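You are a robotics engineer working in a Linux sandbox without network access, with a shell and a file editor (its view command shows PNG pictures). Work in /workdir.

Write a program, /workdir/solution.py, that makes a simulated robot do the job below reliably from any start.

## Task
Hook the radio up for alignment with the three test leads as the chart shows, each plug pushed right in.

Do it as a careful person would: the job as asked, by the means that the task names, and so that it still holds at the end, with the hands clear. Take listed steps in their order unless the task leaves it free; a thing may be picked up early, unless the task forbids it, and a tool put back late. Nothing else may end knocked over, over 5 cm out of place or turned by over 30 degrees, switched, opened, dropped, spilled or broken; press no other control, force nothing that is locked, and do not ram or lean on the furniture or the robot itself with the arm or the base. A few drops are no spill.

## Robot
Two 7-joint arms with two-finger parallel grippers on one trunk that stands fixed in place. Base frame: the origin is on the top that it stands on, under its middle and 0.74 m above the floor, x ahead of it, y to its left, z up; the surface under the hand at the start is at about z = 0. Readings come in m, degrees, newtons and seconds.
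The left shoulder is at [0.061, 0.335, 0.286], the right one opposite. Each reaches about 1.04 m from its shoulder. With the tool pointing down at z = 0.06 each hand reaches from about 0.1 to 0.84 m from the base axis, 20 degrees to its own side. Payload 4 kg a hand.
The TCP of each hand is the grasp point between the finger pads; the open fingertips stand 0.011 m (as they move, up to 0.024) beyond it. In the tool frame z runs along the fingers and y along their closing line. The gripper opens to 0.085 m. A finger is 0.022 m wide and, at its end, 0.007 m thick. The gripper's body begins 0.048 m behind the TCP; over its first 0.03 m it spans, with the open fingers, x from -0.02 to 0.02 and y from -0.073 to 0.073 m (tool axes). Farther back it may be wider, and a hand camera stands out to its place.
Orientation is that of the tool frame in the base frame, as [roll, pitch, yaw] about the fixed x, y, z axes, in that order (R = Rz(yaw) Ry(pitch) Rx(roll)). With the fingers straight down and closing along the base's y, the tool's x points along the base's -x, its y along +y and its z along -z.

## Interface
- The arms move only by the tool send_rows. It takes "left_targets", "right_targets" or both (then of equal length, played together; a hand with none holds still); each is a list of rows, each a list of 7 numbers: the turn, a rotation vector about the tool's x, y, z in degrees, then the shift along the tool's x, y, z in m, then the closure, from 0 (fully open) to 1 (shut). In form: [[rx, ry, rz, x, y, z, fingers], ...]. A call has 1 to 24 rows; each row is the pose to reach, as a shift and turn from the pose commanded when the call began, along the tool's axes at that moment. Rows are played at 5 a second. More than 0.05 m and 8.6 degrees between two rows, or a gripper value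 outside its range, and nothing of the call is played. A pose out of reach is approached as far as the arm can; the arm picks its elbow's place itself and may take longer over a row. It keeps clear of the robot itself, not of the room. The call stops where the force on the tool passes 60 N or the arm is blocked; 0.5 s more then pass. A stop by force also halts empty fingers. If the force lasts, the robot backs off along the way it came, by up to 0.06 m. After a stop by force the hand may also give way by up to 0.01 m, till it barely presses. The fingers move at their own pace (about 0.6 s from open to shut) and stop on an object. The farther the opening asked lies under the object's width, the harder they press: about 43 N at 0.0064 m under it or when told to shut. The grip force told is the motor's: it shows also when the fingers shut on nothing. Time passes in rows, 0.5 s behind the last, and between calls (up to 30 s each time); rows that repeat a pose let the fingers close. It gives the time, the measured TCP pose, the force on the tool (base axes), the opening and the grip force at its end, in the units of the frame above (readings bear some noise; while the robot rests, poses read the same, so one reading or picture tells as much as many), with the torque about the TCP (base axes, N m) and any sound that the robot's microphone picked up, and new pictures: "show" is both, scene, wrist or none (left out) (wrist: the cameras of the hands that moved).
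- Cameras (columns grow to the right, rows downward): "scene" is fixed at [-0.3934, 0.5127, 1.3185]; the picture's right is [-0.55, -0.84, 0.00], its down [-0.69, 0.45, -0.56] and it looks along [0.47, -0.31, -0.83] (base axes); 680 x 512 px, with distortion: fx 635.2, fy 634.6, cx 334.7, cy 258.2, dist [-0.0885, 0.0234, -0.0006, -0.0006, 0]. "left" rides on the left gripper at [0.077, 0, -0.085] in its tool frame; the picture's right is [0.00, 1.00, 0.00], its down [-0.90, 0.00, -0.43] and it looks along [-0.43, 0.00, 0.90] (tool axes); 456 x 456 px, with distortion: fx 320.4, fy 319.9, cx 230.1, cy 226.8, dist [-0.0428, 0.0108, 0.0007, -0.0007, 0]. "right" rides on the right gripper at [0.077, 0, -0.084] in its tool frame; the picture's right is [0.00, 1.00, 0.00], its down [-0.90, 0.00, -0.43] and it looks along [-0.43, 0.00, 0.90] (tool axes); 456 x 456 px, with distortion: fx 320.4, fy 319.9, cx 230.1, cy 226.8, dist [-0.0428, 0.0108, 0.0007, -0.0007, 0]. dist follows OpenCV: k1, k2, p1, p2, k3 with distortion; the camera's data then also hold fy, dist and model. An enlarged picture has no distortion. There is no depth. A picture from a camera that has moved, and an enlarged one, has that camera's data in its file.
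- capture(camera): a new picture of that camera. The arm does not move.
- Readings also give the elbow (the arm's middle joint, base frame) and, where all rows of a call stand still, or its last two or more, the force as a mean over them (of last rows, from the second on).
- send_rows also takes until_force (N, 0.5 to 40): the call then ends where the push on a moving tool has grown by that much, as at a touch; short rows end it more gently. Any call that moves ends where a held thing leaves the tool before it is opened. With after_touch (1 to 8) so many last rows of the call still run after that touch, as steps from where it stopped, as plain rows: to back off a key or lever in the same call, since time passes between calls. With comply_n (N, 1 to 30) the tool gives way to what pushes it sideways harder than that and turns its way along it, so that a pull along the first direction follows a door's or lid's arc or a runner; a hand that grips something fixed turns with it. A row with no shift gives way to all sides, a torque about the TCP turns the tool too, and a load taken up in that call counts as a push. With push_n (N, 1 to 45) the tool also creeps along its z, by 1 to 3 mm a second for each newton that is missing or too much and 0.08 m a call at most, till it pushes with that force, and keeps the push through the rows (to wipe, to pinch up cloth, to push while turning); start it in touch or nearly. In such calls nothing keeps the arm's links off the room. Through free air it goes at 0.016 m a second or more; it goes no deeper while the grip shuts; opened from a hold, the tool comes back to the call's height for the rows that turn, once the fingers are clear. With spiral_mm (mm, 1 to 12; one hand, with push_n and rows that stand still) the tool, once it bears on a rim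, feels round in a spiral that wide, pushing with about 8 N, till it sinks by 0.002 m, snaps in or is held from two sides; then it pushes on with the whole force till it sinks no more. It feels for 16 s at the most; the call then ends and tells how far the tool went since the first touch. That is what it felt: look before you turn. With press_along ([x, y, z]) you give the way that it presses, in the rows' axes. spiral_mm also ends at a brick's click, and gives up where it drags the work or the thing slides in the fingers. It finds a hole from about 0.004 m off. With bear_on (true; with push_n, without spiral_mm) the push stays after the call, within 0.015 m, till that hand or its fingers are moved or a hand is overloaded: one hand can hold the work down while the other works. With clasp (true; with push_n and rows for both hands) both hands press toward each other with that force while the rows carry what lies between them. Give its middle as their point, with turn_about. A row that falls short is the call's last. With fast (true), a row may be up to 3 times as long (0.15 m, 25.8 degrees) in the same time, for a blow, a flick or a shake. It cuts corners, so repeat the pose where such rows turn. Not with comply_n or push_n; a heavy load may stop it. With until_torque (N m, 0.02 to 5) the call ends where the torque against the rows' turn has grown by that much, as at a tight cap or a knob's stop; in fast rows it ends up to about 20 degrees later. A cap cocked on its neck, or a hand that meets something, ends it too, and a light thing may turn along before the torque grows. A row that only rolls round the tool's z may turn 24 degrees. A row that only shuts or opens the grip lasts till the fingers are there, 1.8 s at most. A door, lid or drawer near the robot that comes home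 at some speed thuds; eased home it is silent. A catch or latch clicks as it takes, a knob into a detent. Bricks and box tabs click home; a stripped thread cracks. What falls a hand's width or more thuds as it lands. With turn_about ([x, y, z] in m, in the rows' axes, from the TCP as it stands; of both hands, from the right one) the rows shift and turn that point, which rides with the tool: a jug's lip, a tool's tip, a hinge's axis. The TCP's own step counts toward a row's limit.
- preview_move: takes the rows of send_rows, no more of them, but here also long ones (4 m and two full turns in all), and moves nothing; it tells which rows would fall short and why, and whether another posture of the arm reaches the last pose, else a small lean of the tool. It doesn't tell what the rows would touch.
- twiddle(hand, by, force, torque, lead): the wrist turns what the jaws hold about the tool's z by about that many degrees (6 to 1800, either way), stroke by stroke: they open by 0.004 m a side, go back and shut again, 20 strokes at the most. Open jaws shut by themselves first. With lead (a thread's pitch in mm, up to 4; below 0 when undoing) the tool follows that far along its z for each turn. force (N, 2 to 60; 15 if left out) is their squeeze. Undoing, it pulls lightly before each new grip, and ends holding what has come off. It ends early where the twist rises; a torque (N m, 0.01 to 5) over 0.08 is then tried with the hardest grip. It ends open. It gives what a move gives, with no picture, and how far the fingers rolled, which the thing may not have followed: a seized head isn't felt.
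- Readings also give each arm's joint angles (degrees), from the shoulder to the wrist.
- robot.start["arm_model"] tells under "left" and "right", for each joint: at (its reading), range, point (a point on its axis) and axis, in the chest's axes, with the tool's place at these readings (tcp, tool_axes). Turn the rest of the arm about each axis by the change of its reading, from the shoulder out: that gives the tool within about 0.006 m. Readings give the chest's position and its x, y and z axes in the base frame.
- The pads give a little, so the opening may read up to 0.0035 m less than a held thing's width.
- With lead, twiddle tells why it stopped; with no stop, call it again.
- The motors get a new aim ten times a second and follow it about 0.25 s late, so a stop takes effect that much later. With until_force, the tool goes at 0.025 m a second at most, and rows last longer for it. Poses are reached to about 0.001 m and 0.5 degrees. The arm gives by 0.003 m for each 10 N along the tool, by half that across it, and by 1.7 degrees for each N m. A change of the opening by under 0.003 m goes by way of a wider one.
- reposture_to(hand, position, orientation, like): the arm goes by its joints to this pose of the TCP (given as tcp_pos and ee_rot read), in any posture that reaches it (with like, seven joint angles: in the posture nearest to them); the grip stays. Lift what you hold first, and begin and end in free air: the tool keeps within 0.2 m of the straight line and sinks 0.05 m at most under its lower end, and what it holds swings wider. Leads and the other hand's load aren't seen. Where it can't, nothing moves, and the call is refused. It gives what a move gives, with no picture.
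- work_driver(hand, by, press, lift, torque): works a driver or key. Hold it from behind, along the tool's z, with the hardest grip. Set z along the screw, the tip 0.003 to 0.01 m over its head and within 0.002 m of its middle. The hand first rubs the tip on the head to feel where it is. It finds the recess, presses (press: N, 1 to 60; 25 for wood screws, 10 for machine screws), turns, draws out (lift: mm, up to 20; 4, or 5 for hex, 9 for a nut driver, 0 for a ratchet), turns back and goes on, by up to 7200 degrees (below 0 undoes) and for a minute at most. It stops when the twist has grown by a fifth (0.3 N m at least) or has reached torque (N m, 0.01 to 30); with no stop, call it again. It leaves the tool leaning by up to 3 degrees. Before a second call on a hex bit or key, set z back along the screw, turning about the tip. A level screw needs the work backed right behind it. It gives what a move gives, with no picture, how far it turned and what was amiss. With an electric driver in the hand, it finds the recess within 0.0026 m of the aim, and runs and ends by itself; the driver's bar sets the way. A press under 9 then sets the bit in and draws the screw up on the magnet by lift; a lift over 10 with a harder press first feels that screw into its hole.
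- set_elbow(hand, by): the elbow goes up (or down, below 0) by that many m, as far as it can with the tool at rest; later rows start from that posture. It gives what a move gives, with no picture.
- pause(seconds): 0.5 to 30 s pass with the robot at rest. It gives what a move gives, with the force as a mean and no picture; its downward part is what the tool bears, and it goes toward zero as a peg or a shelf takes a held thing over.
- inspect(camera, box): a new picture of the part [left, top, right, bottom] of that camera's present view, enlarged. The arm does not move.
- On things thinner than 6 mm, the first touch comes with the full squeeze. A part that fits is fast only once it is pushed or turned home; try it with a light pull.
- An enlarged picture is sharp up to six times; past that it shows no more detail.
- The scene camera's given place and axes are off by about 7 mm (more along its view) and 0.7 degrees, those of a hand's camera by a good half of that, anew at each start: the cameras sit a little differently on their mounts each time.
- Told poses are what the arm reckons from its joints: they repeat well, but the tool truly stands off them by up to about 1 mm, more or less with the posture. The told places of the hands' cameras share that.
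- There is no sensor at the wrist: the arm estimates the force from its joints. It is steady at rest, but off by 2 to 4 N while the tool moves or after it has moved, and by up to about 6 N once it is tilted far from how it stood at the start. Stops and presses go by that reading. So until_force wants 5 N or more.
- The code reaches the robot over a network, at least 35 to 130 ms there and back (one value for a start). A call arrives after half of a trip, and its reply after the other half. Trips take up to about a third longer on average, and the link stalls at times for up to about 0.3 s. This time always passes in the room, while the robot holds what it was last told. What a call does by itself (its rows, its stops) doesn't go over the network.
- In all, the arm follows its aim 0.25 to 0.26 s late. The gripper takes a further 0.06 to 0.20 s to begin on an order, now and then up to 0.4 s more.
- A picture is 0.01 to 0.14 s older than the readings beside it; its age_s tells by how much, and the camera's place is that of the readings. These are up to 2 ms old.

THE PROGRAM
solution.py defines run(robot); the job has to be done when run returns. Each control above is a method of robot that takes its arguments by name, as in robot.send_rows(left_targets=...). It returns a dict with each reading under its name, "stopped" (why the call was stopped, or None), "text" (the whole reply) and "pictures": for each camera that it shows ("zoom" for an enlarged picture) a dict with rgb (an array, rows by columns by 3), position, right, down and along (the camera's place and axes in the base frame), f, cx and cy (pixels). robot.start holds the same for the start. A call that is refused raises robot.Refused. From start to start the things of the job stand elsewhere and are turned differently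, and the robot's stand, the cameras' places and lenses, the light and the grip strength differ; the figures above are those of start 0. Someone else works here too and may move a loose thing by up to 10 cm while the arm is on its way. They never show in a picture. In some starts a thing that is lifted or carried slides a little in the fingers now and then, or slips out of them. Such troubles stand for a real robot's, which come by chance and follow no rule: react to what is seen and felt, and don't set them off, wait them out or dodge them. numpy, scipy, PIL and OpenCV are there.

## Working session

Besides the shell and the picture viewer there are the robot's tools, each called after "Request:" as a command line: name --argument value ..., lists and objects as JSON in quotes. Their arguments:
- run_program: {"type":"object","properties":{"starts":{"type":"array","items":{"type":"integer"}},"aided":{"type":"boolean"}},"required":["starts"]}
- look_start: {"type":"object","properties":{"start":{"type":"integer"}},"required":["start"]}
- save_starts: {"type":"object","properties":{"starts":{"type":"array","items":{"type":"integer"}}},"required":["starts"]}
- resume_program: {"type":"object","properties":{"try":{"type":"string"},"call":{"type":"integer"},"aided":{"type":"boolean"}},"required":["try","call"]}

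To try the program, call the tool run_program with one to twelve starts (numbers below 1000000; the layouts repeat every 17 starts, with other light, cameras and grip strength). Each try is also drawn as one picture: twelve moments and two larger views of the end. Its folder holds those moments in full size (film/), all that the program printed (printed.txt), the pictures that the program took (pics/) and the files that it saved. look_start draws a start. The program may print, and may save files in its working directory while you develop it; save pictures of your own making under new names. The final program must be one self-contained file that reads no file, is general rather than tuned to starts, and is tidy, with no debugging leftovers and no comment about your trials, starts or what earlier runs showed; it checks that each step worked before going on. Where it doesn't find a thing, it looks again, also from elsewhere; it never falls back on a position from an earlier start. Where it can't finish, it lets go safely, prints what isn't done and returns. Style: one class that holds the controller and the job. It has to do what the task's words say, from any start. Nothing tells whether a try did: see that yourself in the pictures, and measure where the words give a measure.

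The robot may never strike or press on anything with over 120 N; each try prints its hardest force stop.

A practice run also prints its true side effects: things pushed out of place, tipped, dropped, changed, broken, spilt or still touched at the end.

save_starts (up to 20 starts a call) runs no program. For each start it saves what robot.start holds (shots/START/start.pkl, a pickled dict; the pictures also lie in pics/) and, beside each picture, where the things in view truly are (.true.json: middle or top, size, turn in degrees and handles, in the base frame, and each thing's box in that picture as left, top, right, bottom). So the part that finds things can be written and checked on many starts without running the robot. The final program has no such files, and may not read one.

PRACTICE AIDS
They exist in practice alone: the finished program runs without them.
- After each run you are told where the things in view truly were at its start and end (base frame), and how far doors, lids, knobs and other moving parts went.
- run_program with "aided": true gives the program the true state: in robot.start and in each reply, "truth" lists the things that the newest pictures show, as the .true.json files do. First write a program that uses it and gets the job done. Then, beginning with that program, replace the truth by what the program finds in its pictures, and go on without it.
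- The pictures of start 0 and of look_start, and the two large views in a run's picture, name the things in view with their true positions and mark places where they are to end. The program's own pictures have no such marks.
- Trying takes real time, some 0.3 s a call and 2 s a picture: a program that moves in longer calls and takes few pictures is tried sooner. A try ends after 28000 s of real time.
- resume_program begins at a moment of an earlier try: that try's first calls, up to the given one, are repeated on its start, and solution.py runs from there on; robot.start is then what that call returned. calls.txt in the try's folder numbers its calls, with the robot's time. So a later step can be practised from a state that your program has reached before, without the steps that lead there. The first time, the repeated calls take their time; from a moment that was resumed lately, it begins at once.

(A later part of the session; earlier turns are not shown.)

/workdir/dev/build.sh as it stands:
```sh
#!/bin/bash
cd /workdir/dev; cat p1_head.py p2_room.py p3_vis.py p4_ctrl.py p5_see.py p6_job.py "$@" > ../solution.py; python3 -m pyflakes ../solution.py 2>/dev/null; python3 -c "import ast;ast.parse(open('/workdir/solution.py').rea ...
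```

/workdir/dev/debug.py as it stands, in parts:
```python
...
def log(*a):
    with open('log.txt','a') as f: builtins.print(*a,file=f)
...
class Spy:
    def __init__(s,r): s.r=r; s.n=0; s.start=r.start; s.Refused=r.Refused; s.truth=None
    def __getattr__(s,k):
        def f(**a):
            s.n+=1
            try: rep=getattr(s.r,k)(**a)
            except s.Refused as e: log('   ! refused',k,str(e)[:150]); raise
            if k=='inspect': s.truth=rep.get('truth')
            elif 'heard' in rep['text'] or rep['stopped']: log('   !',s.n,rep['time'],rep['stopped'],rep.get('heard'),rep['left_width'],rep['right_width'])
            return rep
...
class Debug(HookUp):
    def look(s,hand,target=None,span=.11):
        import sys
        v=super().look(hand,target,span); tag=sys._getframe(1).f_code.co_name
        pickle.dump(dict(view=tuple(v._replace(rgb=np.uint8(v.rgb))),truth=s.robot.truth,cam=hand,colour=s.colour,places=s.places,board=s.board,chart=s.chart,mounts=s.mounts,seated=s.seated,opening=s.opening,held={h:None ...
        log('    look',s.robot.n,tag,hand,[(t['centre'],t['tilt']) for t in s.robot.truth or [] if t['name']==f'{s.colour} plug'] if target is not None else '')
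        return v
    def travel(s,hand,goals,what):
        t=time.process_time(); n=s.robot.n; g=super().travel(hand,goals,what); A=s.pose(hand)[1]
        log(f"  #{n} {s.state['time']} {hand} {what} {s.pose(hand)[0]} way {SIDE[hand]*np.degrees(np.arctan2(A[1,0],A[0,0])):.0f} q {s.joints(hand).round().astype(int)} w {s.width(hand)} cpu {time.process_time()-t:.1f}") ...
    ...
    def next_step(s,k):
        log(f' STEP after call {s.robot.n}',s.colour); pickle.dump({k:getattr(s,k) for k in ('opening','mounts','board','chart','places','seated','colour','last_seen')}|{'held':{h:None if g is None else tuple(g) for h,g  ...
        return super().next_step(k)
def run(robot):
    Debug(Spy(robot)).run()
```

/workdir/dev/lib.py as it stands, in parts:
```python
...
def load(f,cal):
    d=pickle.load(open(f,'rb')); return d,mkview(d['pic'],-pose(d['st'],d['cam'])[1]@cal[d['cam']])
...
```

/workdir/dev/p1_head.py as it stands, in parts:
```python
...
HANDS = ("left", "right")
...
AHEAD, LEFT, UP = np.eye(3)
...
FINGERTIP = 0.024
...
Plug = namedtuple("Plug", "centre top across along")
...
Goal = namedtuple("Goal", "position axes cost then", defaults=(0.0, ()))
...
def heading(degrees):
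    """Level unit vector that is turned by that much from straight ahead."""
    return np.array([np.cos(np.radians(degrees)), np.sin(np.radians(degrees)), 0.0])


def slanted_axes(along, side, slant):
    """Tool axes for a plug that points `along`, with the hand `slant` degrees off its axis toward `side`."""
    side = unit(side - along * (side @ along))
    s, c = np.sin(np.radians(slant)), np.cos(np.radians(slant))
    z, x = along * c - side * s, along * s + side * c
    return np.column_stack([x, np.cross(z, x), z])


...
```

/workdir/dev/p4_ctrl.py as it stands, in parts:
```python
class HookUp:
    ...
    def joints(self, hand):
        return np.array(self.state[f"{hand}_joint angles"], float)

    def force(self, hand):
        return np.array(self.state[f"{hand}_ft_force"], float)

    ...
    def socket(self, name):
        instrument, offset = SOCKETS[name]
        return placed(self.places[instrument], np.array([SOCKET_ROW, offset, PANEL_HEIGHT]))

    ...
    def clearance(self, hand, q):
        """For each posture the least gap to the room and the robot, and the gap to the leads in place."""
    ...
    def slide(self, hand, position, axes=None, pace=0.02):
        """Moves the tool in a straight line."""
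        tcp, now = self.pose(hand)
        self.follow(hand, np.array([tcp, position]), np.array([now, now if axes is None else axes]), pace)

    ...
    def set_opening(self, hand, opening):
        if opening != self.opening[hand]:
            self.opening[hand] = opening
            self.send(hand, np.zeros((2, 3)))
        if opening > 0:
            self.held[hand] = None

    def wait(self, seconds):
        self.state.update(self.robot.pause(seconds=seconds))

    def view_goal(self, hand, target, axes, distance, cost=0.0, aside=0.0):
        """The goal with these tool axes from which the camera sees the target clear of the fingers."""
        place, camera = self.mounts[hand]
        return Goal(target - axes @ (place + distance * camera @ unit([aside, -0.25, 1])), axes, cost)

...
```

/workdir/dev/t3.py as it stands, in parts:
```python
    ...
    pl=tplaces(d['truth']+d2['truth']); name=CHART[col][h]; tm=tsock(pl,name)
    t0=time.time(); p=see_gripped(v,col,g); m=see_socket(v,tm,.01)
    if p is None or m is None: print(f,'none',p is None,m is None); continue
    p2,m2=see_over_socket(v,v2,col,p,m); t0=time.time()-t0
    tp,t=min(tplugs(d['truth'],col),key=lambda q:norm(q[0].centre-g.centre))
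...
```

```bash
cd /workdir/runs/013_start11; ls | head -20; cat log.txt | cut -c1-190
```

```text
calls.txt
d002_survey_left.pkl
d004_survey_right.pkl
d008_search_left.pkl
d009_search_left.pkl
d010_search_left.pkl
d015_look_again_left.pkl
d027_hanging_plug_right.pkl
d029_hanging_plug_right.pkl
d031_hanging_plug_right.pkl
d033_hanging_plug_right.pkl
d036_grips_well_right.pkl
d037_grips_well_left.pkl
d039_follow_instrument_left.pkl
d041_sight_plug_right.pkl
d042_sight_plug_left.pkl
d044_sight_plug_right.pkl
d045_sight_plug_left.pkl
d053_seat_right.pkl
d055_grips_well_left.pkl
  #0 2.5 left look over the bench [0.204 0.18  0.394] way -180 q [  6 -20 -27 104  -6  90 148] w 0.0851 cpu 0.4
    look 2 survey left 
      see_fingers [4.8 0.3 1. ]
  #2 5.8 right look over the bench [ 0.205 -0.179  0.394] way -180 q [ -2 -21 -30 104  -8  90 152] w 0.0851 cpu 0.3
    look 4 survey right 
      see_fingers [-1.  -4.5 -6.3]
      locate [ 0.231 -0.106 -1.133] 0.87
      locate [ 0.35  -0.063  2.633] 0.80
 STEP after call 4 red
  #4 13.3 right its rest [ 0.301 -0.45   0.341] way -90 q [-32  -6  -5 105   0  80 117] w 0.0851 cpu 0.5
  #5 20.1 left look for the red lead [0.231 0.439 0.349] way -60 q [-34 -13  15 112 -11  86 110] w 0.0851 cpu 0.5
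    look 8 search left 
    look 9 search left [([0.291, 0.502, 0.007], 90), ([0.265, 0.452, 0.007], 90)]
      see_plug [291.1 501.1   7.2] [-0.93  0.38 -0.  ] 0.68
      see_plug [292.  503.6  -3.5] [-0.91  0.4  -0.11] 0.80
    look 10 search left [([0.291, 0.502, 0.007], 90), ([0.265, 0.452, 0.007], 90)]
      see_plug [264.7 451.8   6.8] [-0.91  0.4  -0.  ] 0.90
  #11 36.7 left the red plug [0.302 0.436 0.068] way 156 q [  24   60   39  102   -4   74 -140] w 0.0344 cpu 0.7
    look 15 look_again left [([0.291, 0.502, 0.007], 90), ([0.265, 0.452, 0.007], 90)]
      see_plug [265.8 452.3   6.2] [-0.91  0.4  -0.  ] 0.91
   feel [-0.5 -0.4  0.5] [0.2 1.2 1.2]
 STEP after call 18 red
  #18 51.7 left lift the lead [0.286 0.464 0.531] way 150 q [  22  -28   48   85   -8   94 -126] w 0.0137 cpu 0.5
  #20 58.8 left offer the lead [0.26  0.083 0.529] way 90 q [  39   -6    4   75  -16  100 -130] w 0.014 cpu 0.4
  #23 68.4 right watch the hanging plug [ 0.334 -0.026  0.354] way 44 q [ 12  21 -13  86 -33  89 -64] w 0.0599 cpu 0.5
    look 27 hanging_plug right [([0.27, 0.034, 0.189], 2), ([0.26, 0.072, 0.509], 16)]
      see_plug [261.1  42.4 175.8] [ 0.07 -0.05 -1.  ] 0.73
    look 29 hanging_plug right [([0.27, 0.034, 0.189], 2), ([0.26, 0.072, 0.509], 16)]
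      see_plug [262.8  40.6 178.1] [ 0.05 -0.03 -1.  ] 0.74
  #29 85.1 right the hanging plug [0.288 0.014 0.236] way 45 q [ 23  22 -15 103 -29  63 -66] w 0.0599 cpu 0.8
    look 31 hanging_plug right [([0.27, 0.034, 0.189], 2), ([0.26, 0.072, 0.509], 16)]
      see_plug [267.8  36.3 186.3] [ 0.03 -0.02 -1.  ] 0.67
    look 33 hanging_plug right [([0.27, 0.034, 0.189], 2), ([0.26, 0.072, 0.509], 16)]
      see_plug [267.7  36.5 186. ] [ 0.04 -0.02 -1.  ] 0.69
 STEP after call 35 red
    look 36 grips_well right [([0.27, 0.034, 0.189], 2), ([0.26, 0.072, 0.509], 16)]
      see_gripped [ 3.5  0.2 -2.1] sw -3.3 0.71
      held right slant 30.8 [14.2 -2.2 -3.6]
    look 37 grips_well left [([0.27, 0.034, 0.189], 2), ([0.26, 0.072, 0.509], 16)]
      see_gripped [ 0.4  0.  -0.2] sw 1.8 0.76
      held left slant 36.8 [ 6.1 -0.  -0.5]
  #37 95.1 left watch AERIAL [0.197 0.144 0.277] way 45 q [ 36  -4  13 122 -23  73 -60] w 0.014 cpu 0.3
    look 39 follow_instrument left 
      locate [ 0.233 -0.02  -0.567] 0.60
  #39 98.3 right AERIAL [0.199 0.037 0.128] way 50 q [ 30  28 -20 123 -41  33 -63] w 0.0148 cpu 0.5
    look 41 sight_plug right [([0.194, 0.043, 0.114], 1), ([0.188, 0.135, 0.258], 11)]
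      see_gripped [ 0.2  0.1 -0.2] sw -0.6 0.74
      see_socket [-0.2 -0.4 -1.1]
    look 42 sight_plug left [([0.194, 0.043, 0.114], 1), ([0.188, 0.135, 0.258], 11)]
      see_over_socket d [-0.3  0.   0.1] sw 0.2 tip [ -0.5  -0.3 -20.9]
      held right slant 30.4 [14.1 -2.2 -3.8]
    look 44 sight_plug right [([0.194, 0.043, 0.101], 1), ([0.188, 0.135, 0.258], 11)]
      see_gripped [-0.1 -0.3  0. ] sw 0.6 0.72
      see_socket [-0.1 -0.3 -1.1]
    look 45 sight_plug left [([0.194, 0.043, 0.101], 1), ([0.188, 0.135, 0.258], 11)]
      see_over_socket d [-0.3  0.   0.1] sw 0.0 tip [-0.3 -0.6 -7. ]
      held right slant 31.1 [13.7 -3.  -3.5]
   ! 48 106.4 None snap 0.014 0.0148
   push True True [ 0.5 -0.  16.4]
    look 53 seat right [([0.195, 0.042, 0.084], 1), ([0.188, 0.135, 0.258], 11)]
      see_plug [193.2  43.4  82.7] [ 0.04 -0.06 -1.  ] 0.65
 STEP after call 54 red
    look 55 grips_well left [([0.195, 0.042, 0.084], 1), ([0.188, 0.135, 0.258], 11)]
      see_gripped [ 0.3  0.  -0.1] sw 0.2 0.75
      held left slant 37.0 [ 6.4  0.  -0.7]
  #55 115.8 right watch RF OUT [0.207 0.032 0.244] way 45 q [ 26  17 -19 112 -36  58 -68] w 0.0344 cpu 0.7
    look 57 follow_instrument right 
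      locate [ 0.235  0.159 -1.667] 0.80
  #57 120.3 left RF OUT [0.211 0.131 0.128] way 20 q [ 32  29  12 123 -32  63 -16] w 0.014 cpu 0.4
    look 59 sight_plug left [([0.194, 0.042, 0.084], 1), ([0.195, 0.126, 0.113], 2)]
      see_gripped [-0.5  0.1  0.1] sw 0.8 0.79
      see_socket [ 0.4 -1.9  0.9]
    look 60 sight_plug right [([0.194, 0.042, 0.084], 1), ([0.195, 0.126, 0.113], 2)]
      see_over_socket d [ 0.9  0.1 -0.3] sw -2.2 tip [  0.3  -1.8 -19.2]
      held left slant 35.6 [ 6.9  0.3 -1. ]
    look 63 sight_plug left [([0.194, 0.042, 0.084], 1), ([0.195, 0.124, 0.101], 1)]
      see_gripped [-0.5 -0.1  0.2] sw 1.5 0.83
      see_socket [ 0.3 -1.6  0.8]
    look 64 sight_plug right [([0.194, 0.042, 0.084], 1), ([0.195, 0.124, 0.101], 1)]
      see_over_socket d [ 0.8  0.  -0.3] sw -1.6 tip [ 0.2 -0.  -7.1]
      held left slant 35.5 [ 7.1  0.2 -1.2]
   ! 67 129.4 None snap 0.014 0.0344
   push True True [ 0.4 -0.  16. ]
    look 71 seat left [([0.194, 0.042, 0.084], 1), ([0.195, 0.124, 0.084], 1)]
      see_plug [194.8 122.9  84.4] [ 0.05  0.02 -1.  ] 0.72
 STEP after call 72 blue
  #72 139.1 left its rest [0.3   0.45  0.339] way 45 q [ 15  -8  36 107   5  80 -25] w 0.0337 cpu 0.5
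  #74 145.9 right look for the blue lead [ 0.298 -0.515  0.356] way 120 q [  -4   -2   18  101   16   83 -100] w 0.0851 cpu 0.6
    look 76 search right 
    look 77 search right [([0.273, -0.541, 0.007], 90), ([0.266, -0.596, 0.007], 90)]
      see_plug [ 273.5 -600.2    6.9] [-0.99  0.13  0.  ] 0.93
    look 78 search right [([0.273, -0.541, 0.007], 90), ([0.266, -0.596, 0.007], 90)]
      see_plug [ 280.5 -545.6    7.1] [-0.99  0.13  0.  ] 0.94
  #79 153.8 right the blue plug [ 0.318 -0.551  0.068] way -172 q [ -10   65   31   80   -3   91 -148] w 0.0337 cpu 0.8
    look 81 look_again right [([0.273, -0.541, 0.007], 90), ([0.266, -0.596, 0.007], 90)]
      see_plug [ 280.5 -542.5    5.2] [-0.99  0.13  0.  ] 0.89
   feel [0.9 0.1 0.6] [ 0.5 -1.3  0.5]
 STEP after call 84 blue
  #84 168.7 right lift the lead [ 0.281 -0.538  0.53 ] way -170 q [  -7  -14   34   78   -2   96 -149] w 0.014 cpu 0.6
  #86 175.5 right offer the lead [ 0.23  -0.166  0.53 ] way 140 q [   0  -34   -9   95  -22   87 -154] w 0.014 cpu 0.4
  #89 181.9 left watch the hanging plug [ 0.333 -0.069  0.345] way 45 q [ 39  26  12  80 -43  89 -67] w 0.0596 cpu 0.7
    look 92 hanging_plug left [([0.242, -0.156, 0.504], 0), ([0.27, -0.142, 0.19], 2)]
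      see_plug [ 263.9 -149.6  194. ] [ 0.02  0.03 -1.  ] 0.71
    look 94 hanging_plug left [([0.242, -0.156, 0.504], 0), ([0.27, -0.142, 0.19], 2)]
      see_plug [ 263.5 -149.8  193.6] [ 0.02  0.03 -1.  ] 0.71
  #94 198.9 left the hanging plug [ 0.291 -0.123  0.253] way 45 q [ 51  29  12  88 -41  72 -69] w 0.0596 cpu 0.8
    look 96 hanging_plug left [([0.242, -0.156, 0.504], 0), ([0.27, -0.142, 0.19], 2)]
      see_plug [ 267.1 -145.8  198. ] [ 0.02  0.03 -1.  ] 0.73
    look 98 hanging_plug left [([0.242, -0.156, 0.504], 0), ([0.27, -0.142, 0.19], 2)]
      see_plug [ 267.2 -145.4  198.6] [ 0.01  0.02 -1.  ] 0.69
  #100 208.8 right lay out the slack [ 0.239 -0.246  0.271] way 145 q [  -7  -18  -20  127   -9   66 -154] w 0.014 cpu 0.3
 STEP after call 101 blue
    look 102 grips_well left [([0.24, -0.246, 0.241], 30), ([0.27, -0.142, 0.19], 2)]
      see_gripped [ 3.7  0.  -2.2] sw -2.0 0.57
      held left slant 32.6 [14.6  0.5 -3.1]
    look 103 grips_well right [([0.24, -0.246, 0.241], 30), ([0.27, -0.142, 0.19], 2)]
      see_gripped [ 0.7  0.  -1.2] sw 4.1 0.69
      held right slant 38.7 [5.5 0.1 0.6]
  #103 214.9 right watch OUT [ 0.2   -0.366  0.244] way 45 q [-26  10   6 120  -8  84 -10] w 0.014 cpu 0.3
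    look 105 follow_instrument right 
      locate [ 0.233 -0.217 -1.067] 0.73
  #105 219.0 left OUT [ 0.193 -0.267  0.148] way 50 q [ 67  42   8  86 -48  50 -81] w 0.0148 cpu 0.6
    look 107 sight_plug left [([0.189, -0.355, 0.218], 1), ([0.189, -0.271, 0.123], 1)]
      see_gripped [-0.8 -1.   0.3] sw 1.8 0.49
      see_socket [ 2.2 -2.6  1.2]
    look 108 sight_plug right [([0.189, -0.355, 0.218], 1), ([0.189, -0.271, 0.123], 1)]
      see_over_socket d [ 1.5  1.2 -0.8] sw -3.6 tip [  0.5  -2.4 -18.5]
      held left slant 30.8 [14.8  4.2 -4.1]
    look 110 sight_plug left [([0.189, -0.355, 0.218], 1), ([0.191, -0.273, 0.111], 1)]
      see_gripped [-0.3 -0.1  0.3] sw 1.7 0.63
      see_socket [ 2.5 -2.4  1. ]
    look 111 sight_plug right [([0.189, -0.355, 0.218], 1), ([0.191, -0.273, 0.111], 1)]
      see_over_socket d [ 0.4  0.1 -0.2] sw -1.2 tip [ 0.9 -0.  -7.1]
      held left slant 31.3 [14.9  4.5 -3.8]
   ! 115 230.4 None snap 0.0148 0.014
   push True True [ 0.3 -0.6 15.9]
    look 122 seat left [([0.189, -0.355, 0.218], 1), ([0.191, -0.273, 0.074], 1)]
      see_plug [ 188.8 -275.6   84.5] [ 0.04  0.06 -1.  ] 0.42
 STEP after call 123 blue
    look 124 grips_well right [([0.189, -0.355, 0.218], 1), ([0.191, -0.273, 0.074], 0)]
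      see_gripped [-3.  -0.2  1.2] sw -0.8 0.73
      held right slant 37.9 [ 2.5 -0.2  1.8]
  #124 242.5 left watch IN [ 0.176 -0.256  0.26 ] way 60 q [ 72  28  11  89 -46  52 -97] w 0.0344 cpu 0.7
    look 126 follow_instrument left 
      locate [ 0.23  -0.386 -0.367] 0.31
      locate [ 0.098 -0.365  1.233] 0.32
  #126 246.2 right IN [ 0.199 -0.398  0.151] way 50 q [-33  25   9 125  -9  68  -1] w 0.014 cpu 0.6
    look 128 sight_plug right [([0.188, -0.385, 0.126], 2), ([0.191, -0.273, 0.074], 0)]
      see_gripped [-0.4 -0.1  0.2] sw 0.4 0.74
      see_socket [ 4.1 -1.3 -0.2]
    look 129 sight_plug left [([0.188, -0.385, 0.126], 2), ([0.191, -0.273, 0.074], 0)]
      see_over_socket d [ 5.   0.  -1.9] sw -2.9 tip [ -0.8   1.8 -21.8]
      held right slant 35.4 [ 7.2 -0.3 -0.3]
    look 131 sight_plug right [([0.189, -0.384, 0.112], 1), ([0.191, -0.273, 0.074], 0)]
      see_gripped [-5.3  0.   2.1] sw 3.2 0.75
      see_socket [ 4.1 -1.1 -0.2]
    look 132 sight_plug left [([0.189, -0.384, 0.112], 1), ([0.191, -0.273, 0.074], 0)]
      see_over_socket d [ 4.  -0.  -1.3] sw -3.6 tip [ 0.1  0.  -7.4]
      held right slant 35.0 [ 5.9 -0.3  0.2]
   ! 137 258.7 None snap 0.0344 0.014
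   push True True [-0.   0.5 15.9]
    look 141 seat right [([0.189, -0.383, 0.074], 0), ([0.191, -0.273, 0.074], 0)]
      see_plug [ 187.8 -381.1   82.4] [-0.01  0.01 -1.  ] 0.59
 STEP after call 142 yellow
  #142 267.9 right its rest [ 0.299 -0.45   0.341] way 45 q [-21  -6   5 106   1  80 -19] w 0.0337 cpu 0.7
  #144 274.8 left look for the yellow lead [0.31  0.307 0.351] way 120 q [  55   -2   36  102   11   91 -139] w 0.0848 cpu 0.7
    look 146 search left 
    look 147 search left [([0.263, 0.404, 0.007], 90), ([0.264, 0.35, 0.007], 90)]
      see_plug [275.4 348.7   7.3] [-1.   -0.02  0.  ] 0.95
    look 148 search left [([0.263, 0.404, 0.007], 90), ([0.264, 0.35, 0.007], 90)]
      see_plug [322.  394.5   7.1] [ 1.   -0.03 -0.  ] 0.36
      see_plug [335.6 405.9  -0.3] [ 0.87 -0.05  0.49] 0.00
    look 149 search left [([0.263, 0.404, 0.007], 90), ([0.264, 0.35, 0.007], 90)]
      see_plug [397.7 343.1   8.5] [-0.99 -0.14 -0.  ] 0.31
      see_plug [375.4 352.6  26.5] [-1.    0.03  0.05] 0.23
    look 150 search left [([0.263, 0.404, 0.007], 90), ([0.264, 0.35, 0.007], 90)]
      see_plug [214.5 552.7   7.3] [ 1. -0. -0.] 0.00
      see_plug [223.9 532.2  53.6] [ 1.    0.03 -0.06] 0.00
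    look 151 search left [([0.263, 0.404, 0.007], 90), ([0.264, 0.35, 0.007], 90)]
      see_plug [ 299.3 -147.1   17. ] [ 1.   -0.06  0.01] 0.14
      see_plug [304.8 -79.6  69.2] [ 0.02  1.   -0.08] 0.46
  #152 285.6 left the yellow plug [0.316 0.349 0.067] way -179 q [  23   64   44   94  -22   91 -148] w 0.0337 cpu 0.9
    look 154 look_again left [([0.263, 0.404, 0.007], 90), ([0.264, 0.35, 0.007], 90)]
      see_plug [275.3 350.    7. ] [-1.   -0.02  0.  ] 0.93
   feel [-0.5  0.2  1. ] [2.2 0.7 1.4]
 STEP after call 157 yellow
  #157 300.3 left lift the lead [0.285 0.37  0.53 ] way 150 q [  19  -22   25   83   -2  101 -145] w 0.014 cpu 0.6
  #159 308.7 left offer the lead [ 0.26  -0.1    0.529] way 90 q [  48   13  -16   54   -5   95 -154] w 0.014 cpu 0.4
  #162 313.0 right watch the hanging plug [ 0.314 -0.226  0.353] way 60 q [-12   9  -2 102 -29  97 -46] w 0.0596 cpu 0.6
    look 165 hanging_plug right [([0.279, -0.147, 0.179], 2), ([0.26, -0.109, 0.498], 15)]
      see_plug [ 276.4 -141.7  181. ] [ 0.   -0.05 -1.  ] 0.77
    look 167 hanging_plug right [([0.279, -0.147, 0.179], 2), ([0.26, -0.109, 0.498], 15)]
      see_plug [ 275.9 -140.8  180. ] [ 0.   -0.06 -1.  ] 0.76
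  #167 329.9 right the hanging plug [ 0.305 -0.166  0.24 ] way 46 q [  1  17  -9 110 -23  76 -45] w 0.0596 cpu 0.9
    look 169 hanging_plug right [([0.279, -0.147, 0.179], 2), ([0.26, -0.109, 0.498], 15)]
      see_plug [ 278.4 -146.4  187.2] [ 0.01 -0.01 -1.  ] 0.83
    look 171 hanging_plug right [([0.279, -0.147, 0.179], 2), ([0.26, -0.109, 0.498], 15)]
      see_plug [ 278.6 -146.9  187.8] [-0.   -0.01 -1.  ] 0.81
 STEP after call 173 yellow
    look 174 grips_well right [([0.279, -0.147, 0.179], 3), ([0.26, -0.109, 0.498], 15)]
      see_gripped [ 1.9 -0.3 -1.2] sw -1.5 0.67
      held right slant 31.3 [12.4  2.  -2.4]
    look 175 grips_well left [([0.279, -0.147, 0.179], 3), ([0.26, -0.109, 0.498], 15)]
      see_gripped [-0.1  0.   0. ] sw 1.4 0.71
      held left slant 36.7 [ 5.5  0.1 -0.2]
  #175 339.9 left watch 15 OHM [ 0.191 -0.11   0.276] way 45 q [ 40  19 -22  96 -20  60 -97] w 0.014 cpu 0.4
    look 177 follow_instrument left 
      locate [ 0.231 -0.216 -1.067] 0.52
  #177 343.4 right 15 OHM [ 0.198 -0.214  0.149] way 10 q [  4  21 -16 128 -11  60 -22] w 0.0148 cpu 0.5
    look 179 sight_plug right [([0.188, -0.213, 0.124], 1), ([0.182, -0.118, 0.247], 10)]
      see_gripped [-0.4  0.2  0.1] sw 0.9 0.78
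      see_socket [ 2.6 -1.3 -0.5]
    look 180 sight_plug left [([0.189, -0.213, 0.124], 1), ([0.182, -0.118, 0.247], 10)]
      see_over_socket d [ 0.4  0.2 -0.2] sw -1.4 tip [ -2.8  -0.9 -20. ]
      held right slant 30.6 [12.2  2.9 -2.6]
    look 185 sight_plug right [([0.192, -0.214, 0.111], 0), ([0.182, -0.118, 0.247], 10)]
      see_gripped [-0.2 -0.2  0.2] sw 1.0 0.75
      see_socket [ 2.7 -1.2 -0. ]
    look 186 sight_plug left [([0.192, -0.214, 0.111], 0), ([0.182, -0.118, 0.247], 10)]
      see_over_socket d [ 0.2  0.1 -0.1] sw -1.0 tip [ 1.2  0.5 -7.1]
      held right slant 30.7 [12.2  2.8 -2.6]
   ! 190 357.9 None snap 0.014 0.0148
   push True True [ 0.4  0.2 15.9]
    look 194 seat right [([0.191, -0.213, 0.074], 0), ([0.182, -0.118, 0.247], 10)]
      see_plug [ 191.6 -213.3   84. ] [ 0.02 -0.01 -1.  ] 0.71
 STEP after call 195 yellow
    look 196 grips_well left [([0.191, -0.213, 0.074], 0), ([0.182, -0.118, 0.247], 10)]
      see_gripped [-0.   0.2 -0. ] sw -0.3 0.84
      held left slant 36.4 [ 5.5  0.2 -0.3]
  #196 367.1 right watch SPEAKER [ 0.233 -0.232  0.304] way 45 q [-12   3  -7 115 -21  90 -35] w 0.0344 cpu 0.6
    look 198 follow_instrument right 
      locate [ 0.237 -0.022 -1.067] 0.56
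  #198 370.8 left SPEAKER [ 0.206 -0.068  0.149] way 30 q [ 26  37 -28 106 -25  51 -62] w 0.014 cpu 0.6
    look 200 sight_plug left [([0.191, -0.213, 0.074], 0), ([0.19, -0.076, 0.123], 1)]
      see_gripped [ 0.  -0.2  0. ] sw 0.6 0.83
      see_socket [ 0.1 -2.7 -0.5]
    look 201 sight_plug right [([0.191, -0.213, 0.074], 0), ([0.19, -0.076, 0.123], 1)]
      see_over_socket d [-0.3 -0.1  0.1] sw -1.4 tip [ -1.3  -2.6 -19.1]
      held left slant 35.5 [ 5.3 -0.1 -0.3]
    look 203 sight_plug left [([0.191, -0.213, 0.074], 0), ([0.193, -0.079, 0.112], 1)]
      see_gripped [ 0.4  0.2 -0.1] sw 1.3 0.84
      see_socket [-0.  -2.5 -0.4]
    look 204 sight_plug right [([0.191, -0.213, 0.074], 0), ([0.193, -0.079, 0.112], 1)]
      see_over_socket d [-0.6 -0.1  0.1] sw -1.3 tip [ 0.2  0.1 -7.8]
      held left slant 35.5 [ 5.1  0.  -0.2]
   ! 210 384.4 None snap 0.014 0.0344
   push True True [ 0.3 -0.4 16.1]
    look 215 seat left [([0.191, -0.213, 0.074], 0), ([0.193, -0.078, 0.074], 1)]
      see_plug [192.6 -79.9  84.5] [ 0.04  0.03 -1.  ] 0.80
  #216 397.0 left its rest [0.299 0.449 0.34 ] way 90 q [-16  -6   9 106   1  80 -65] w 0.0337 cpu 0.7
  #217 400.0 right its rest [ 0.3   -0.45   0.339] way 45 q [-22  -6   4 106   0  80 -18] w 0.0344 cpu 0.6
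All six plugs are in.
```

View /workdir/runs/013_start11/film.png

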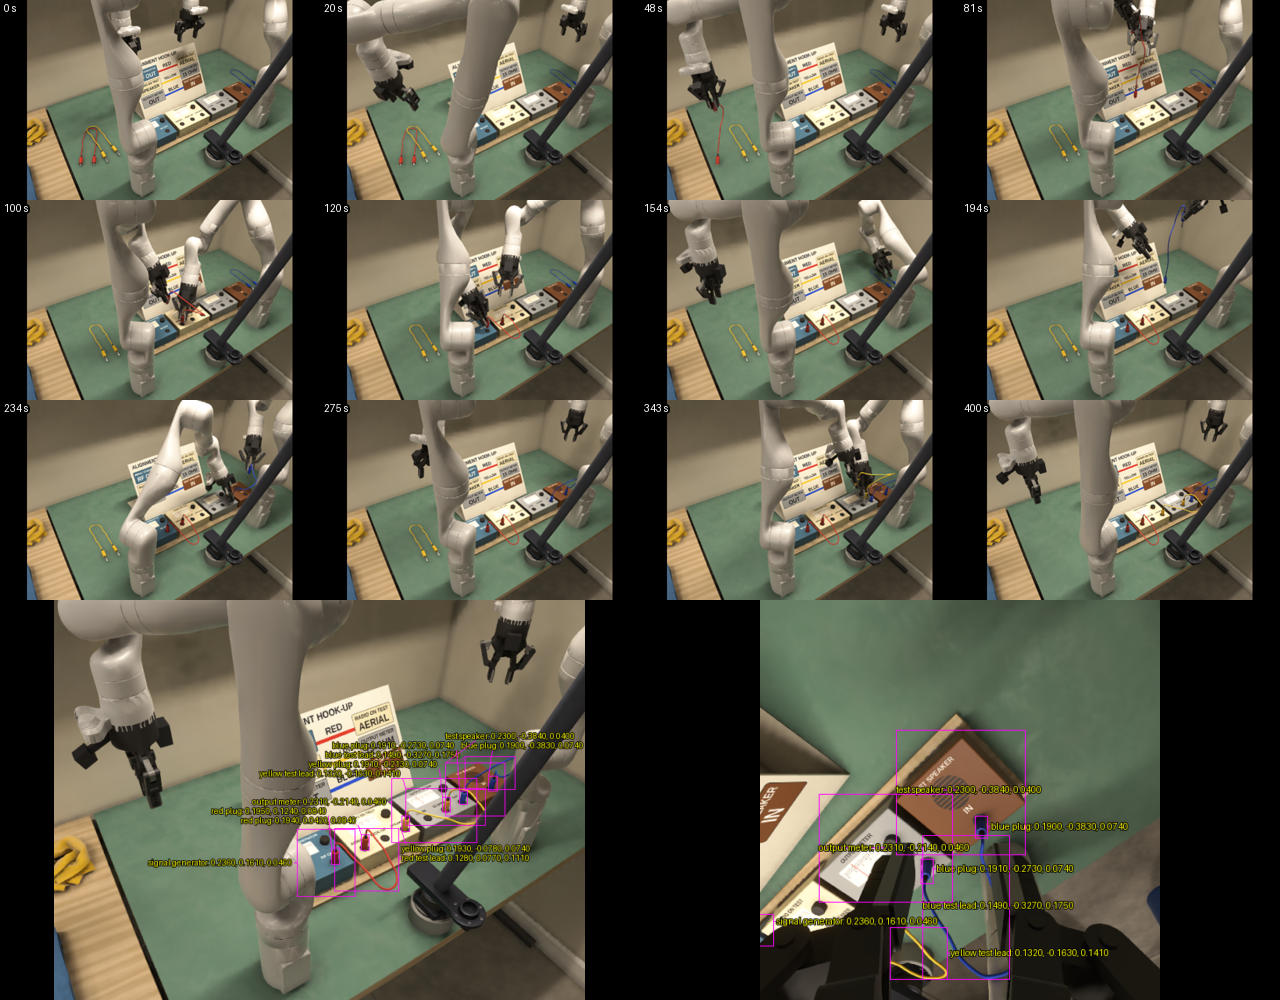

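```bash
cd /workdir/dev; python3 - <<'E'
s=open('debug.py').read()
s=s.replace("""            try: rep=getattr(s.r,k)(**a)
""","""            t0=time.time()
            try: rep=getattr(s.r,k)(**a); w=s.wall.setdefault(k,[0,0]); w[0]+=1; w[1]=round(w[1]+time.time()-t0,1)
""").replace("s.truth=None\n","s.truth=None; s.wall={}\n",1)
s=s.replace("""def run(robot):
    Debug(Spy(robot)).run()""","""def resumed(robot,path):
    import re
    first=pickle.load(open('/workdir/shots/0/start.pkl','rb')); d=pickle.load(open('/workdir/runs/'+path,'rb'))
    spy=Spy(robot); spy.start={**first,**d.pop('first',{}),**{k:v for k,v in robot.start.items() if k!='pictures'}}; spy.n=int(re.findall(r'\\d+',path)[-1])
    s=Debug(spy); s.__dict__.update(d); s.held={h:None if g is None else Plug(*g) for h,g in s.held.items()}
    return s
def run(robot):
    t=time.time(); s=Debug(Spy(robot)); s.run(); log('wall',round(time.time()-t),s.robot.wall,'cpu',time.process_time())""")
s=s.replace("|{'held':","|{'first':{'arm_model':s.robot.start['arm_model'],'pictures':{h:{**s.robot.start['pictures'][h],'rgb':[0]*456} for h in HANDS}},'held':")
open('debug.py','w').write(s)
E
cat > x1.py <<'E'

def run(robot):
    t=time.time()
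    s=resumed(robot,'013_start11/s142.pkl'); s.colour='blue'
    log([k for k in robot.start])
    def lead(tag):
        s.look('right'); log(tag,[(t['centre'],t.get('size')) for t in s.robot.truth if t['name']=='blue test lead'],s.force('left'))
    A,B=s.socket('OUT'),s.socket('IN'); mid=(A+B)/2
    s.travel('right',[s.view_goal('right',mid+.08*UP,slanted_axes(-UP,heading(-way),lean),.33,abs(way-70)/30) for way,lean in product(range(30,120,10),(25,35,45))],'watch')
    lead('before')
    hand='left'; s.set_opening(hand,.05)
    pts=[A+[x,-y,z-.068] for x,y,z in ((0,-.05,.16),(0,.012,.125),(.02,.018,.155),(.05,.025,.18),(.1,.025,.165))]
    g=s.travel(hand,[Goal(pts[0],slanted_axes(-UP,heading(way),lean),abs(way-90)/20+abs(lean-60)/20,tuple(pts[1:])) for way,lean in product((70,80,90,100),(40,50,60))],'fork')
    for k,p in enumerate(pts[1:]):
        s.slide(hand,p,pace=.012); lead(k)
    s.slide(hand,pts[-1]+[0,.08,.01]); s.wait(2); lead('end')
    log('wall',round(time.time()-t),s.robot.wall,'cpu',time.process_time())
E
./build.sh debug.py x1.py
```

```text
1411 ../solution.py
```

Request:
resume_program --try "013_start11" --call 142 --aided true

```text
start 11: the program ran to its end; ended at 287 s after 15 calls; force stops 0; side effects: tr blue lead is still touched; picture: runs/014_start11/film.png
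truly, at the start (base frame, m): red test lead middle [0.381, 0.43, 0.003]; red plug middle [0.291, 0.502, 0.007], turned -112.0 degrees; red plug middle [0.265, 0.452, 0.007], turned -114.0 degrees; yellow test lead middle [0.385, 0.387, 0.005]; yellow plug middle [0.26, 0.407, 0.007], turned -91.0 degrees; yellow plug middle [0.264, 0.351, 0.007], turned -84.0 degrees; blue test lead middle [0.392, -0.584, 0.003]; blue plug middle [0.273, -0.541, 0.007], turned -97.0 degrees; blue plug middle [0.266, -0.596, 0.007], turned -97.0 degrees; hook-up chart middle [0.448, -0.056, 0.133], turned -87.0 degrees; signal generator middle [0.235, 0.162, 0.046], turned -91.0 degrees; output meter middle [0.231, -0.213, 0.046], turned -91.0 degrees; portable radio middle [0.233, -0.018, 0.046], turned -91.0 degrees; test board middle [0.233, -0.106, 0.006], turned -91.0 degrees; test speaker middle [0.229, -0.383, 0.04], turned -91.0 degrees
truly, at the end (base frame, m): red test lead middle [0.128, 0.076, 0.111]; red plug middle [0.194, 0.042, 0.084], turned 29.0 degrees; red plug middle [0.195, 0.124, 0.084], turned 110.0 degrees; yellow test lead middle [0.387, 0.377, 0.003]; yellow plug middle [0.263, 0.404, 0.007], turned -93.0 degrees; yellow plug middle [0.264, 0.35, 0.007], turned -89.0 degrees; blue test lead middle [0.224, -0.278, 0.153]; blue plug middle [0.189, -0.383, 0.074], turned 40.0 degrees; blue plug middle [0.191, -0.273, 0.074], turned 112.0 degrees; output meter middle [0.231, -0.214, 0.046], turned -91.0 degrees; test board middle [0.233, -0.107, 0.006], turned -91.0 degrees; test speaker middle [0.229, -0.384, 0.04], turned -91.0 degrees; hook-up chart middle [0.448, -0.056, 0.133], turned -87.0 degrees; portable radio middle [0.234, -0.019, 0.046],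 turned -91.0 degrees; signal generator middle [0.235, 0.161, 0.046], turned -91.0 degrees
```

```bash
cd /workdir/runs; d=$(ls -d 0* | tail -1); echo $d; cat $d/log.txt | cut -c1-220; cat ../dev/pk.py
```

```text
014_start11
['stopped', 'text', 'time', 'left_tcp_pos', 'left_ee_rot', 'left_ft_force', 'left_ft_torque', 'left_width', 'left_finger_force', 'left_joint angles', 'left_elbow', 'right_tcp_pos', 'right_ee_rot', 'right_ft_force', 'righ
  #142 267.7 right watch [ 0.221 -0.413  0.376] way 70 q [-31  -3  14 102 -10 103 -26] w 0.0337 cpu 0.5
    look 144 lead right 
before [([0.152, -0.315, 0.177], None)] [3.6 0.5 0.7]
  #145 274.3 left fork [ 0.187 -0.223  0.16 ] way 80 q [  67   32    6  122 -118   36  -33] w 0.0504 cpu 1.6
    look 148 lead right 
0 [([0.152, -0.315, 0.177], None)] [3.1 1.9 0.6]
    look 150 lead right 
1 [([0.157, -0.318, 0.178], None)] [4.8 2.1 0.3]
    look 152 lead right 
2 [([0.196, -0.32, 0.184], None)] [3.  1.3 1.5]
    look 154 lead right 
3 [([0.233, -0.312, 0.161], None)] [2.7 0.6 1.8]
    look 157 lead right 
end [([0.224, -0.278, 0.153], None)] [ 2.8 -0.8  0.5]
wall 74 {'send_rows': [8, 54.8], 'inspect': [6, 7.2], 'pause': [1, 10.1]} cpu 2.726646693
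import sys,pickle,numpy as np,cv2
out,nc,sz=sys.argv[1],int(sys.argv[2]),int(sys.argv[3])
ims=[]
for f in sys.argv[4:]:
    d=pickle.load(open(f,'rb')); im=cv2.resize(np.ascontiguousarray(d['pic']['rgb'][...,::-1]),(sz,sz),interpolation=cv2.INTER_AREA)
    cv2.putText(im,f.split('/')[-1][:-4],(3,12),0,.4,(255,255,255),1); ims.append(im)
while len(ims)%nc: ims.append(ims[0]*0)
cv2.imwrite(out,np.vstack([np.hstack(ims[i:i+nc]) for i in range(0,len(ims),nc)]))
```

```bash
cd /workdir; sed -i "s/d\['pic'\]\['rgb'\]/d['view'][0]/" dev/pk.py; python3 dev/pk.py dev/v.png 3 420 runs/014_start11/d*.pkl
```

```text
(no output)
```

View /workdir/dev/v.png

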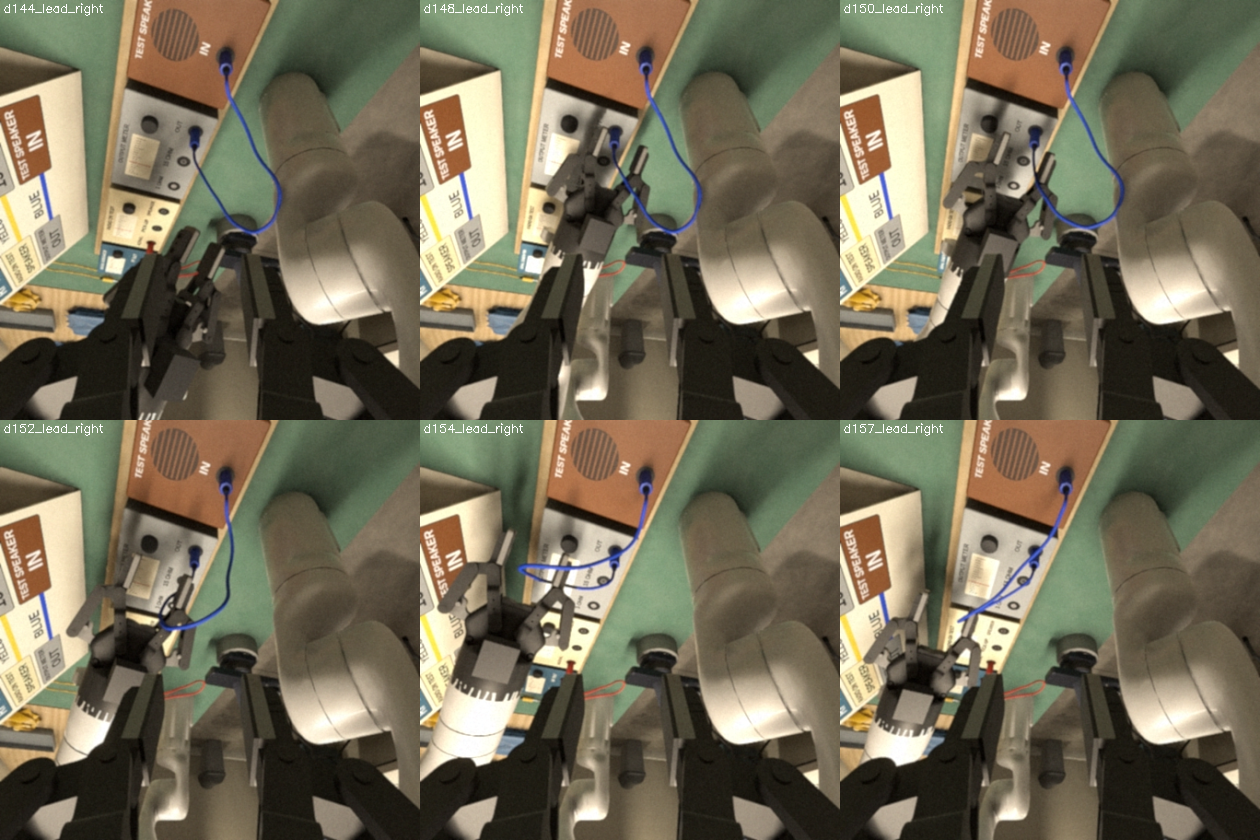

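```bash
cd /workdir/dev; cat > x1.py <<'E'

def run(robot):
    t=time.time()
    s=resumed(robot,'013_start11/s142.pkl'); s.colour='blue'
    def lead(tag):
        s.look('right'); log(tag,[t['centre'] for t in s.robot.truth if t['name']=='blue test lead'],s.force('left'))
    A,B=s.socket('OUT'),s.socket('IN'); mid=(A+B)/2
    s.travel('right',[s.view_goal('right',mid+.08*UP,slanted_axes(-UP,heading(-way),lean),.33,abs(way-70)/30) for way,lean in product(range(30,120,10),(25,35,45))],'watch')
    hand='left'; s.set_opening(hand,.0)
    pts=np.array([A+[x,-y,z-.068] for x,y,z in ((-.04,-.03,.14),(-.035,.035,.115),(.02,.035,.12),(.06,.035,.12),(.11,.035,.115),(.11,-.02,.17),(.11,-.07,.22))])
    gs=[]
    for way,lean in product((70,80,90,100),(35,45,55)):
        ax=slanted_axes(-UP,heading(way),lean); p=pts-FINGERTIP*ax[:,2]
        gs.append(Goal(p[0],ax,abs(way-90)/20+abs(lean-45)/10,tuple(p[1:])))
    g=s.travel(hand,gs,'comb')
    for k,p in enumerate(g.then):
        s.slide(hand,p,pace=.02); lead(k)
    log('wall',round(time.time()-t),s.robot.wall,'cpu',time.process_time())
E
./build.sh debug.py x1.py
```

```text
1412 ../solution.py
```

Request:
resume_program --try "013_start11" --call 142 --aided true

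```text
start 11: the program ran to its end; ended at 285 s after 15 calls; force stops 0; side effects: tr blue lead is still touched; picture: runs/015_start11/film.png
truly, at the start (base frame, m): red test lead middle [0.381, 0.43, 0.003]; red plug middle [0.291, 0.502, 0.007], turned -112.0 degrees; red plug middle [0.265, 0.452, 0.007], turned -114.0 degrees; yellow test lead middle [0.385, 0.387, 0.005]; yellow plug middle [0.26, 0.407, 0.007], turned -91.0 degrees; yellow plug middle [0.264, 0.351, 0.007], turned -84.0 degrees; blue test lead middle [0.392, -0.584, 0.003]; blue plug middle [0.273, -0.541, 0.007], turned -97.0 degrees; blue plug middle [0.266, -0.596, 0.007], turned -97.0 degrees; hook-up chart middle [0.448, -0.056, 0.133], turned -87.0 degrees; signal generator middle [0.235, 0.162, 0.046], turned -91.0 degrees; output meter middle [0.231, -0.213, 0.046], turned -91.0 degrees; portable radio middle [0.233, -0.018, 0.046], turned -91.0 degrees; test board middle [0.233, -0.106, 0.006], turned -91.0 degrees; test speaker middle [0.229, -0.383, 0.04], turned -91.0 degrees
truly, at the end (base frame, m): red test lead middle [0.128, 0.077, 0.111]; red plug middle [0.194, 0.042, 0.084], turned 29.0 degrees; red plug middle [0.195, 0.124, 0.084], turned 110.0 degrees; yellow test lead middle [0.387, 0.377, 0.003]; yellow plug middle [0.263, 0.404, 0.007], turned -93.0 degrees; yellow plug middle [0.264, 0.35, 0.007], turned -89.0 degrees; blue test lead middle [0.251, -0.259, 0.165]; blue plug middle [0.185, -0.358, 0.078], turned 26.0 degrees; blue plug middle [0.223, -0.264, 0.078], turned 116.0 degrees; output meter middle [0.257, -0.202, 0.048], turned -86.0 degrees; test board middle [0.233, -0.106, 0.006], turned -91.0 degrees; hook-up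 chart middle [0.448, -0.056, 0.133], turned -87.0 degrees; portable radio middle [0.234, -0.018, 0.046], turned -91.0 degrees; test speaker middle [0.222, -0.369, 0.043], turned -104.0 degrees; signal generator middle [0.236, 0.161, 0.046], turned -91.0 degrees
```

```bash
cd /workdir/runs; d=$(ls -d 0* | tail -1); echo $d; cat $d/log.txt | cut -c1-220; python3 ../dev/pk.py ../dev/v.png 3 400 $d/d*.pkl
```

```text
015_start11
  #142 267.8 right watch [ 0.221 -0.413  0.376] way 70 q [-31  -3  14 102 -10 103 -26] w 0.0337 cpu 0.6
  #144 274.7 left comb [ 0.148 -0.229  0.16 ] way 90 q [  79   28    4  114  -65   10 -105] w 0.0 cpu 2.6
    look 147 lead right 
0 [[0.15, -0.331, 0.176]] [2.4 1.4 0.8]
    look 149 lead right 
1 [[0.215, -0.319, 0.175]] [2.4 1.1 0.8]
    look 151 lead right 
2 [[0.24, -0.314, 0.153]] [ 1.9 -0.1  1.5]
    look 153 lead right 
3 [[0.248, -0.31, 0.14]] [3.  1.3 0.9]
    look 155 lead right 
4 [[0.249, -0.288, 0.153]] [-1.5 -1.9 -2. ]
    look 157 lead right 
5 [[0.251, -0.259, 0.165]] [-5. -9. -7.]
wall 73 {'send_rows': [9, 63.2], 'inspect': [6, 6.6]} cpu 3.742942379
```

View /workdir/dev/v.png

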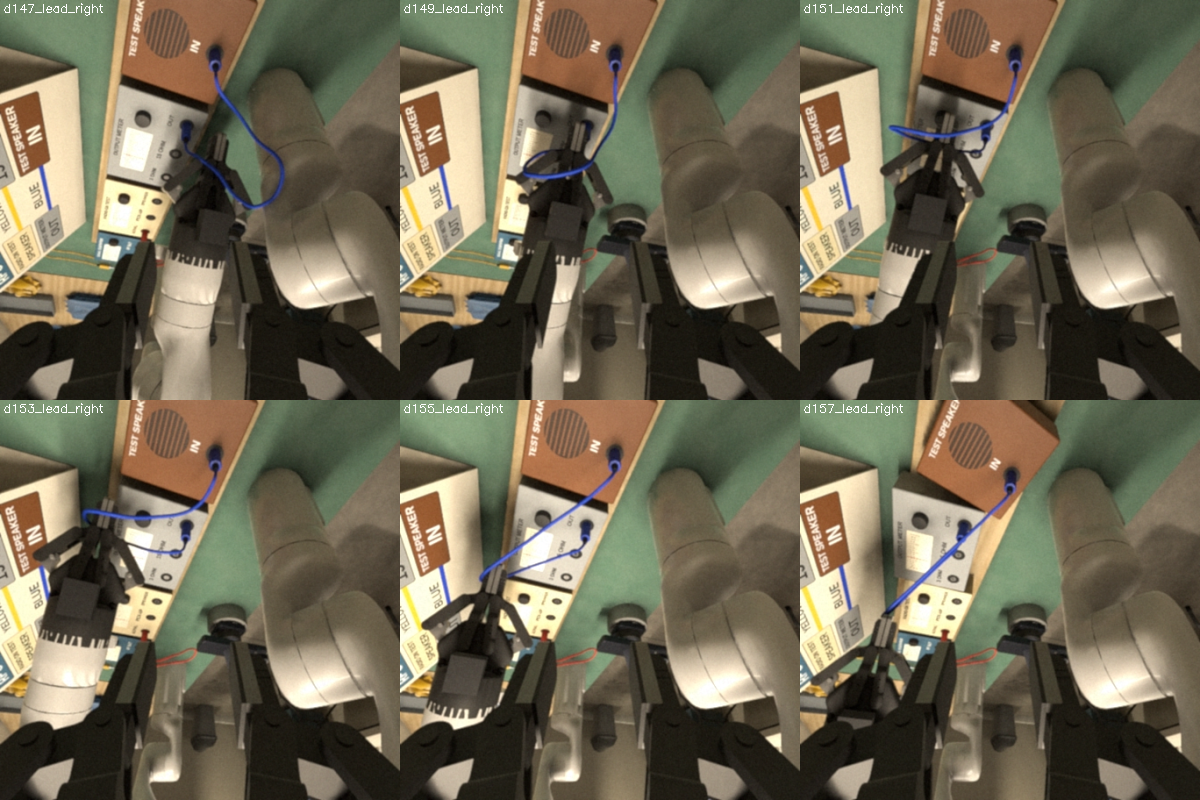

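```bash
cd /workdir/dev; cat > x1.py <<'E'

def run(robot):
    t=time.time()
    s=resumed(robot,'013_start11/s142.pkl'); s.colour='blue'
    def lead(tag):
        s.look('right'); log(tag,[t['centre'] for t in s.robot.truth if t['name']=='blue test lead'],s.force('left'),s.joints('left'),s.clearance('left',s.joints('left')[None])[0])
    A,B=s.socket('OUT'),s.socket('IN'); mid=(A+B)/2
    s.travel('right',[s.view_goal('right',mid+.08*UP,slanted_axes(-UP,heading(-way),lean),.38,abs(way-70)/30) for way,lean in product(range(30,120,10),(35,45))],'watch')
    hand='left'; s.set_opening(hand,.0)
    poses=[]
    for x,y,z,lean in ((-.04,-.03,.14,30),(-.035,.035,.11,30),(.02,.04,.11,25),(.11,.055,.095,0),(.045,.055,.095,0),(.045,.055,.16,0),(.045,.055,.23,0)):
        ax=slanted_axes(-UP,heading(90),lean); poses.append((A+[x,-y,z-.068]-FINGERTIP*ax[:,2],ax))
    g=s.travel(hand,[Goal(*poses[0],0,(poses[1][0],))],'comb')
    for k,p in enumerate(poses[1:]):
        s.slide(hand,*p,pace=.02); lead(k)
    log('wall',round(time.time()-t),s.robot.wall,'cpu',time.process_time())
E
./build.sh debug.py x1.py
```

```text
1410 ../solution.py
```

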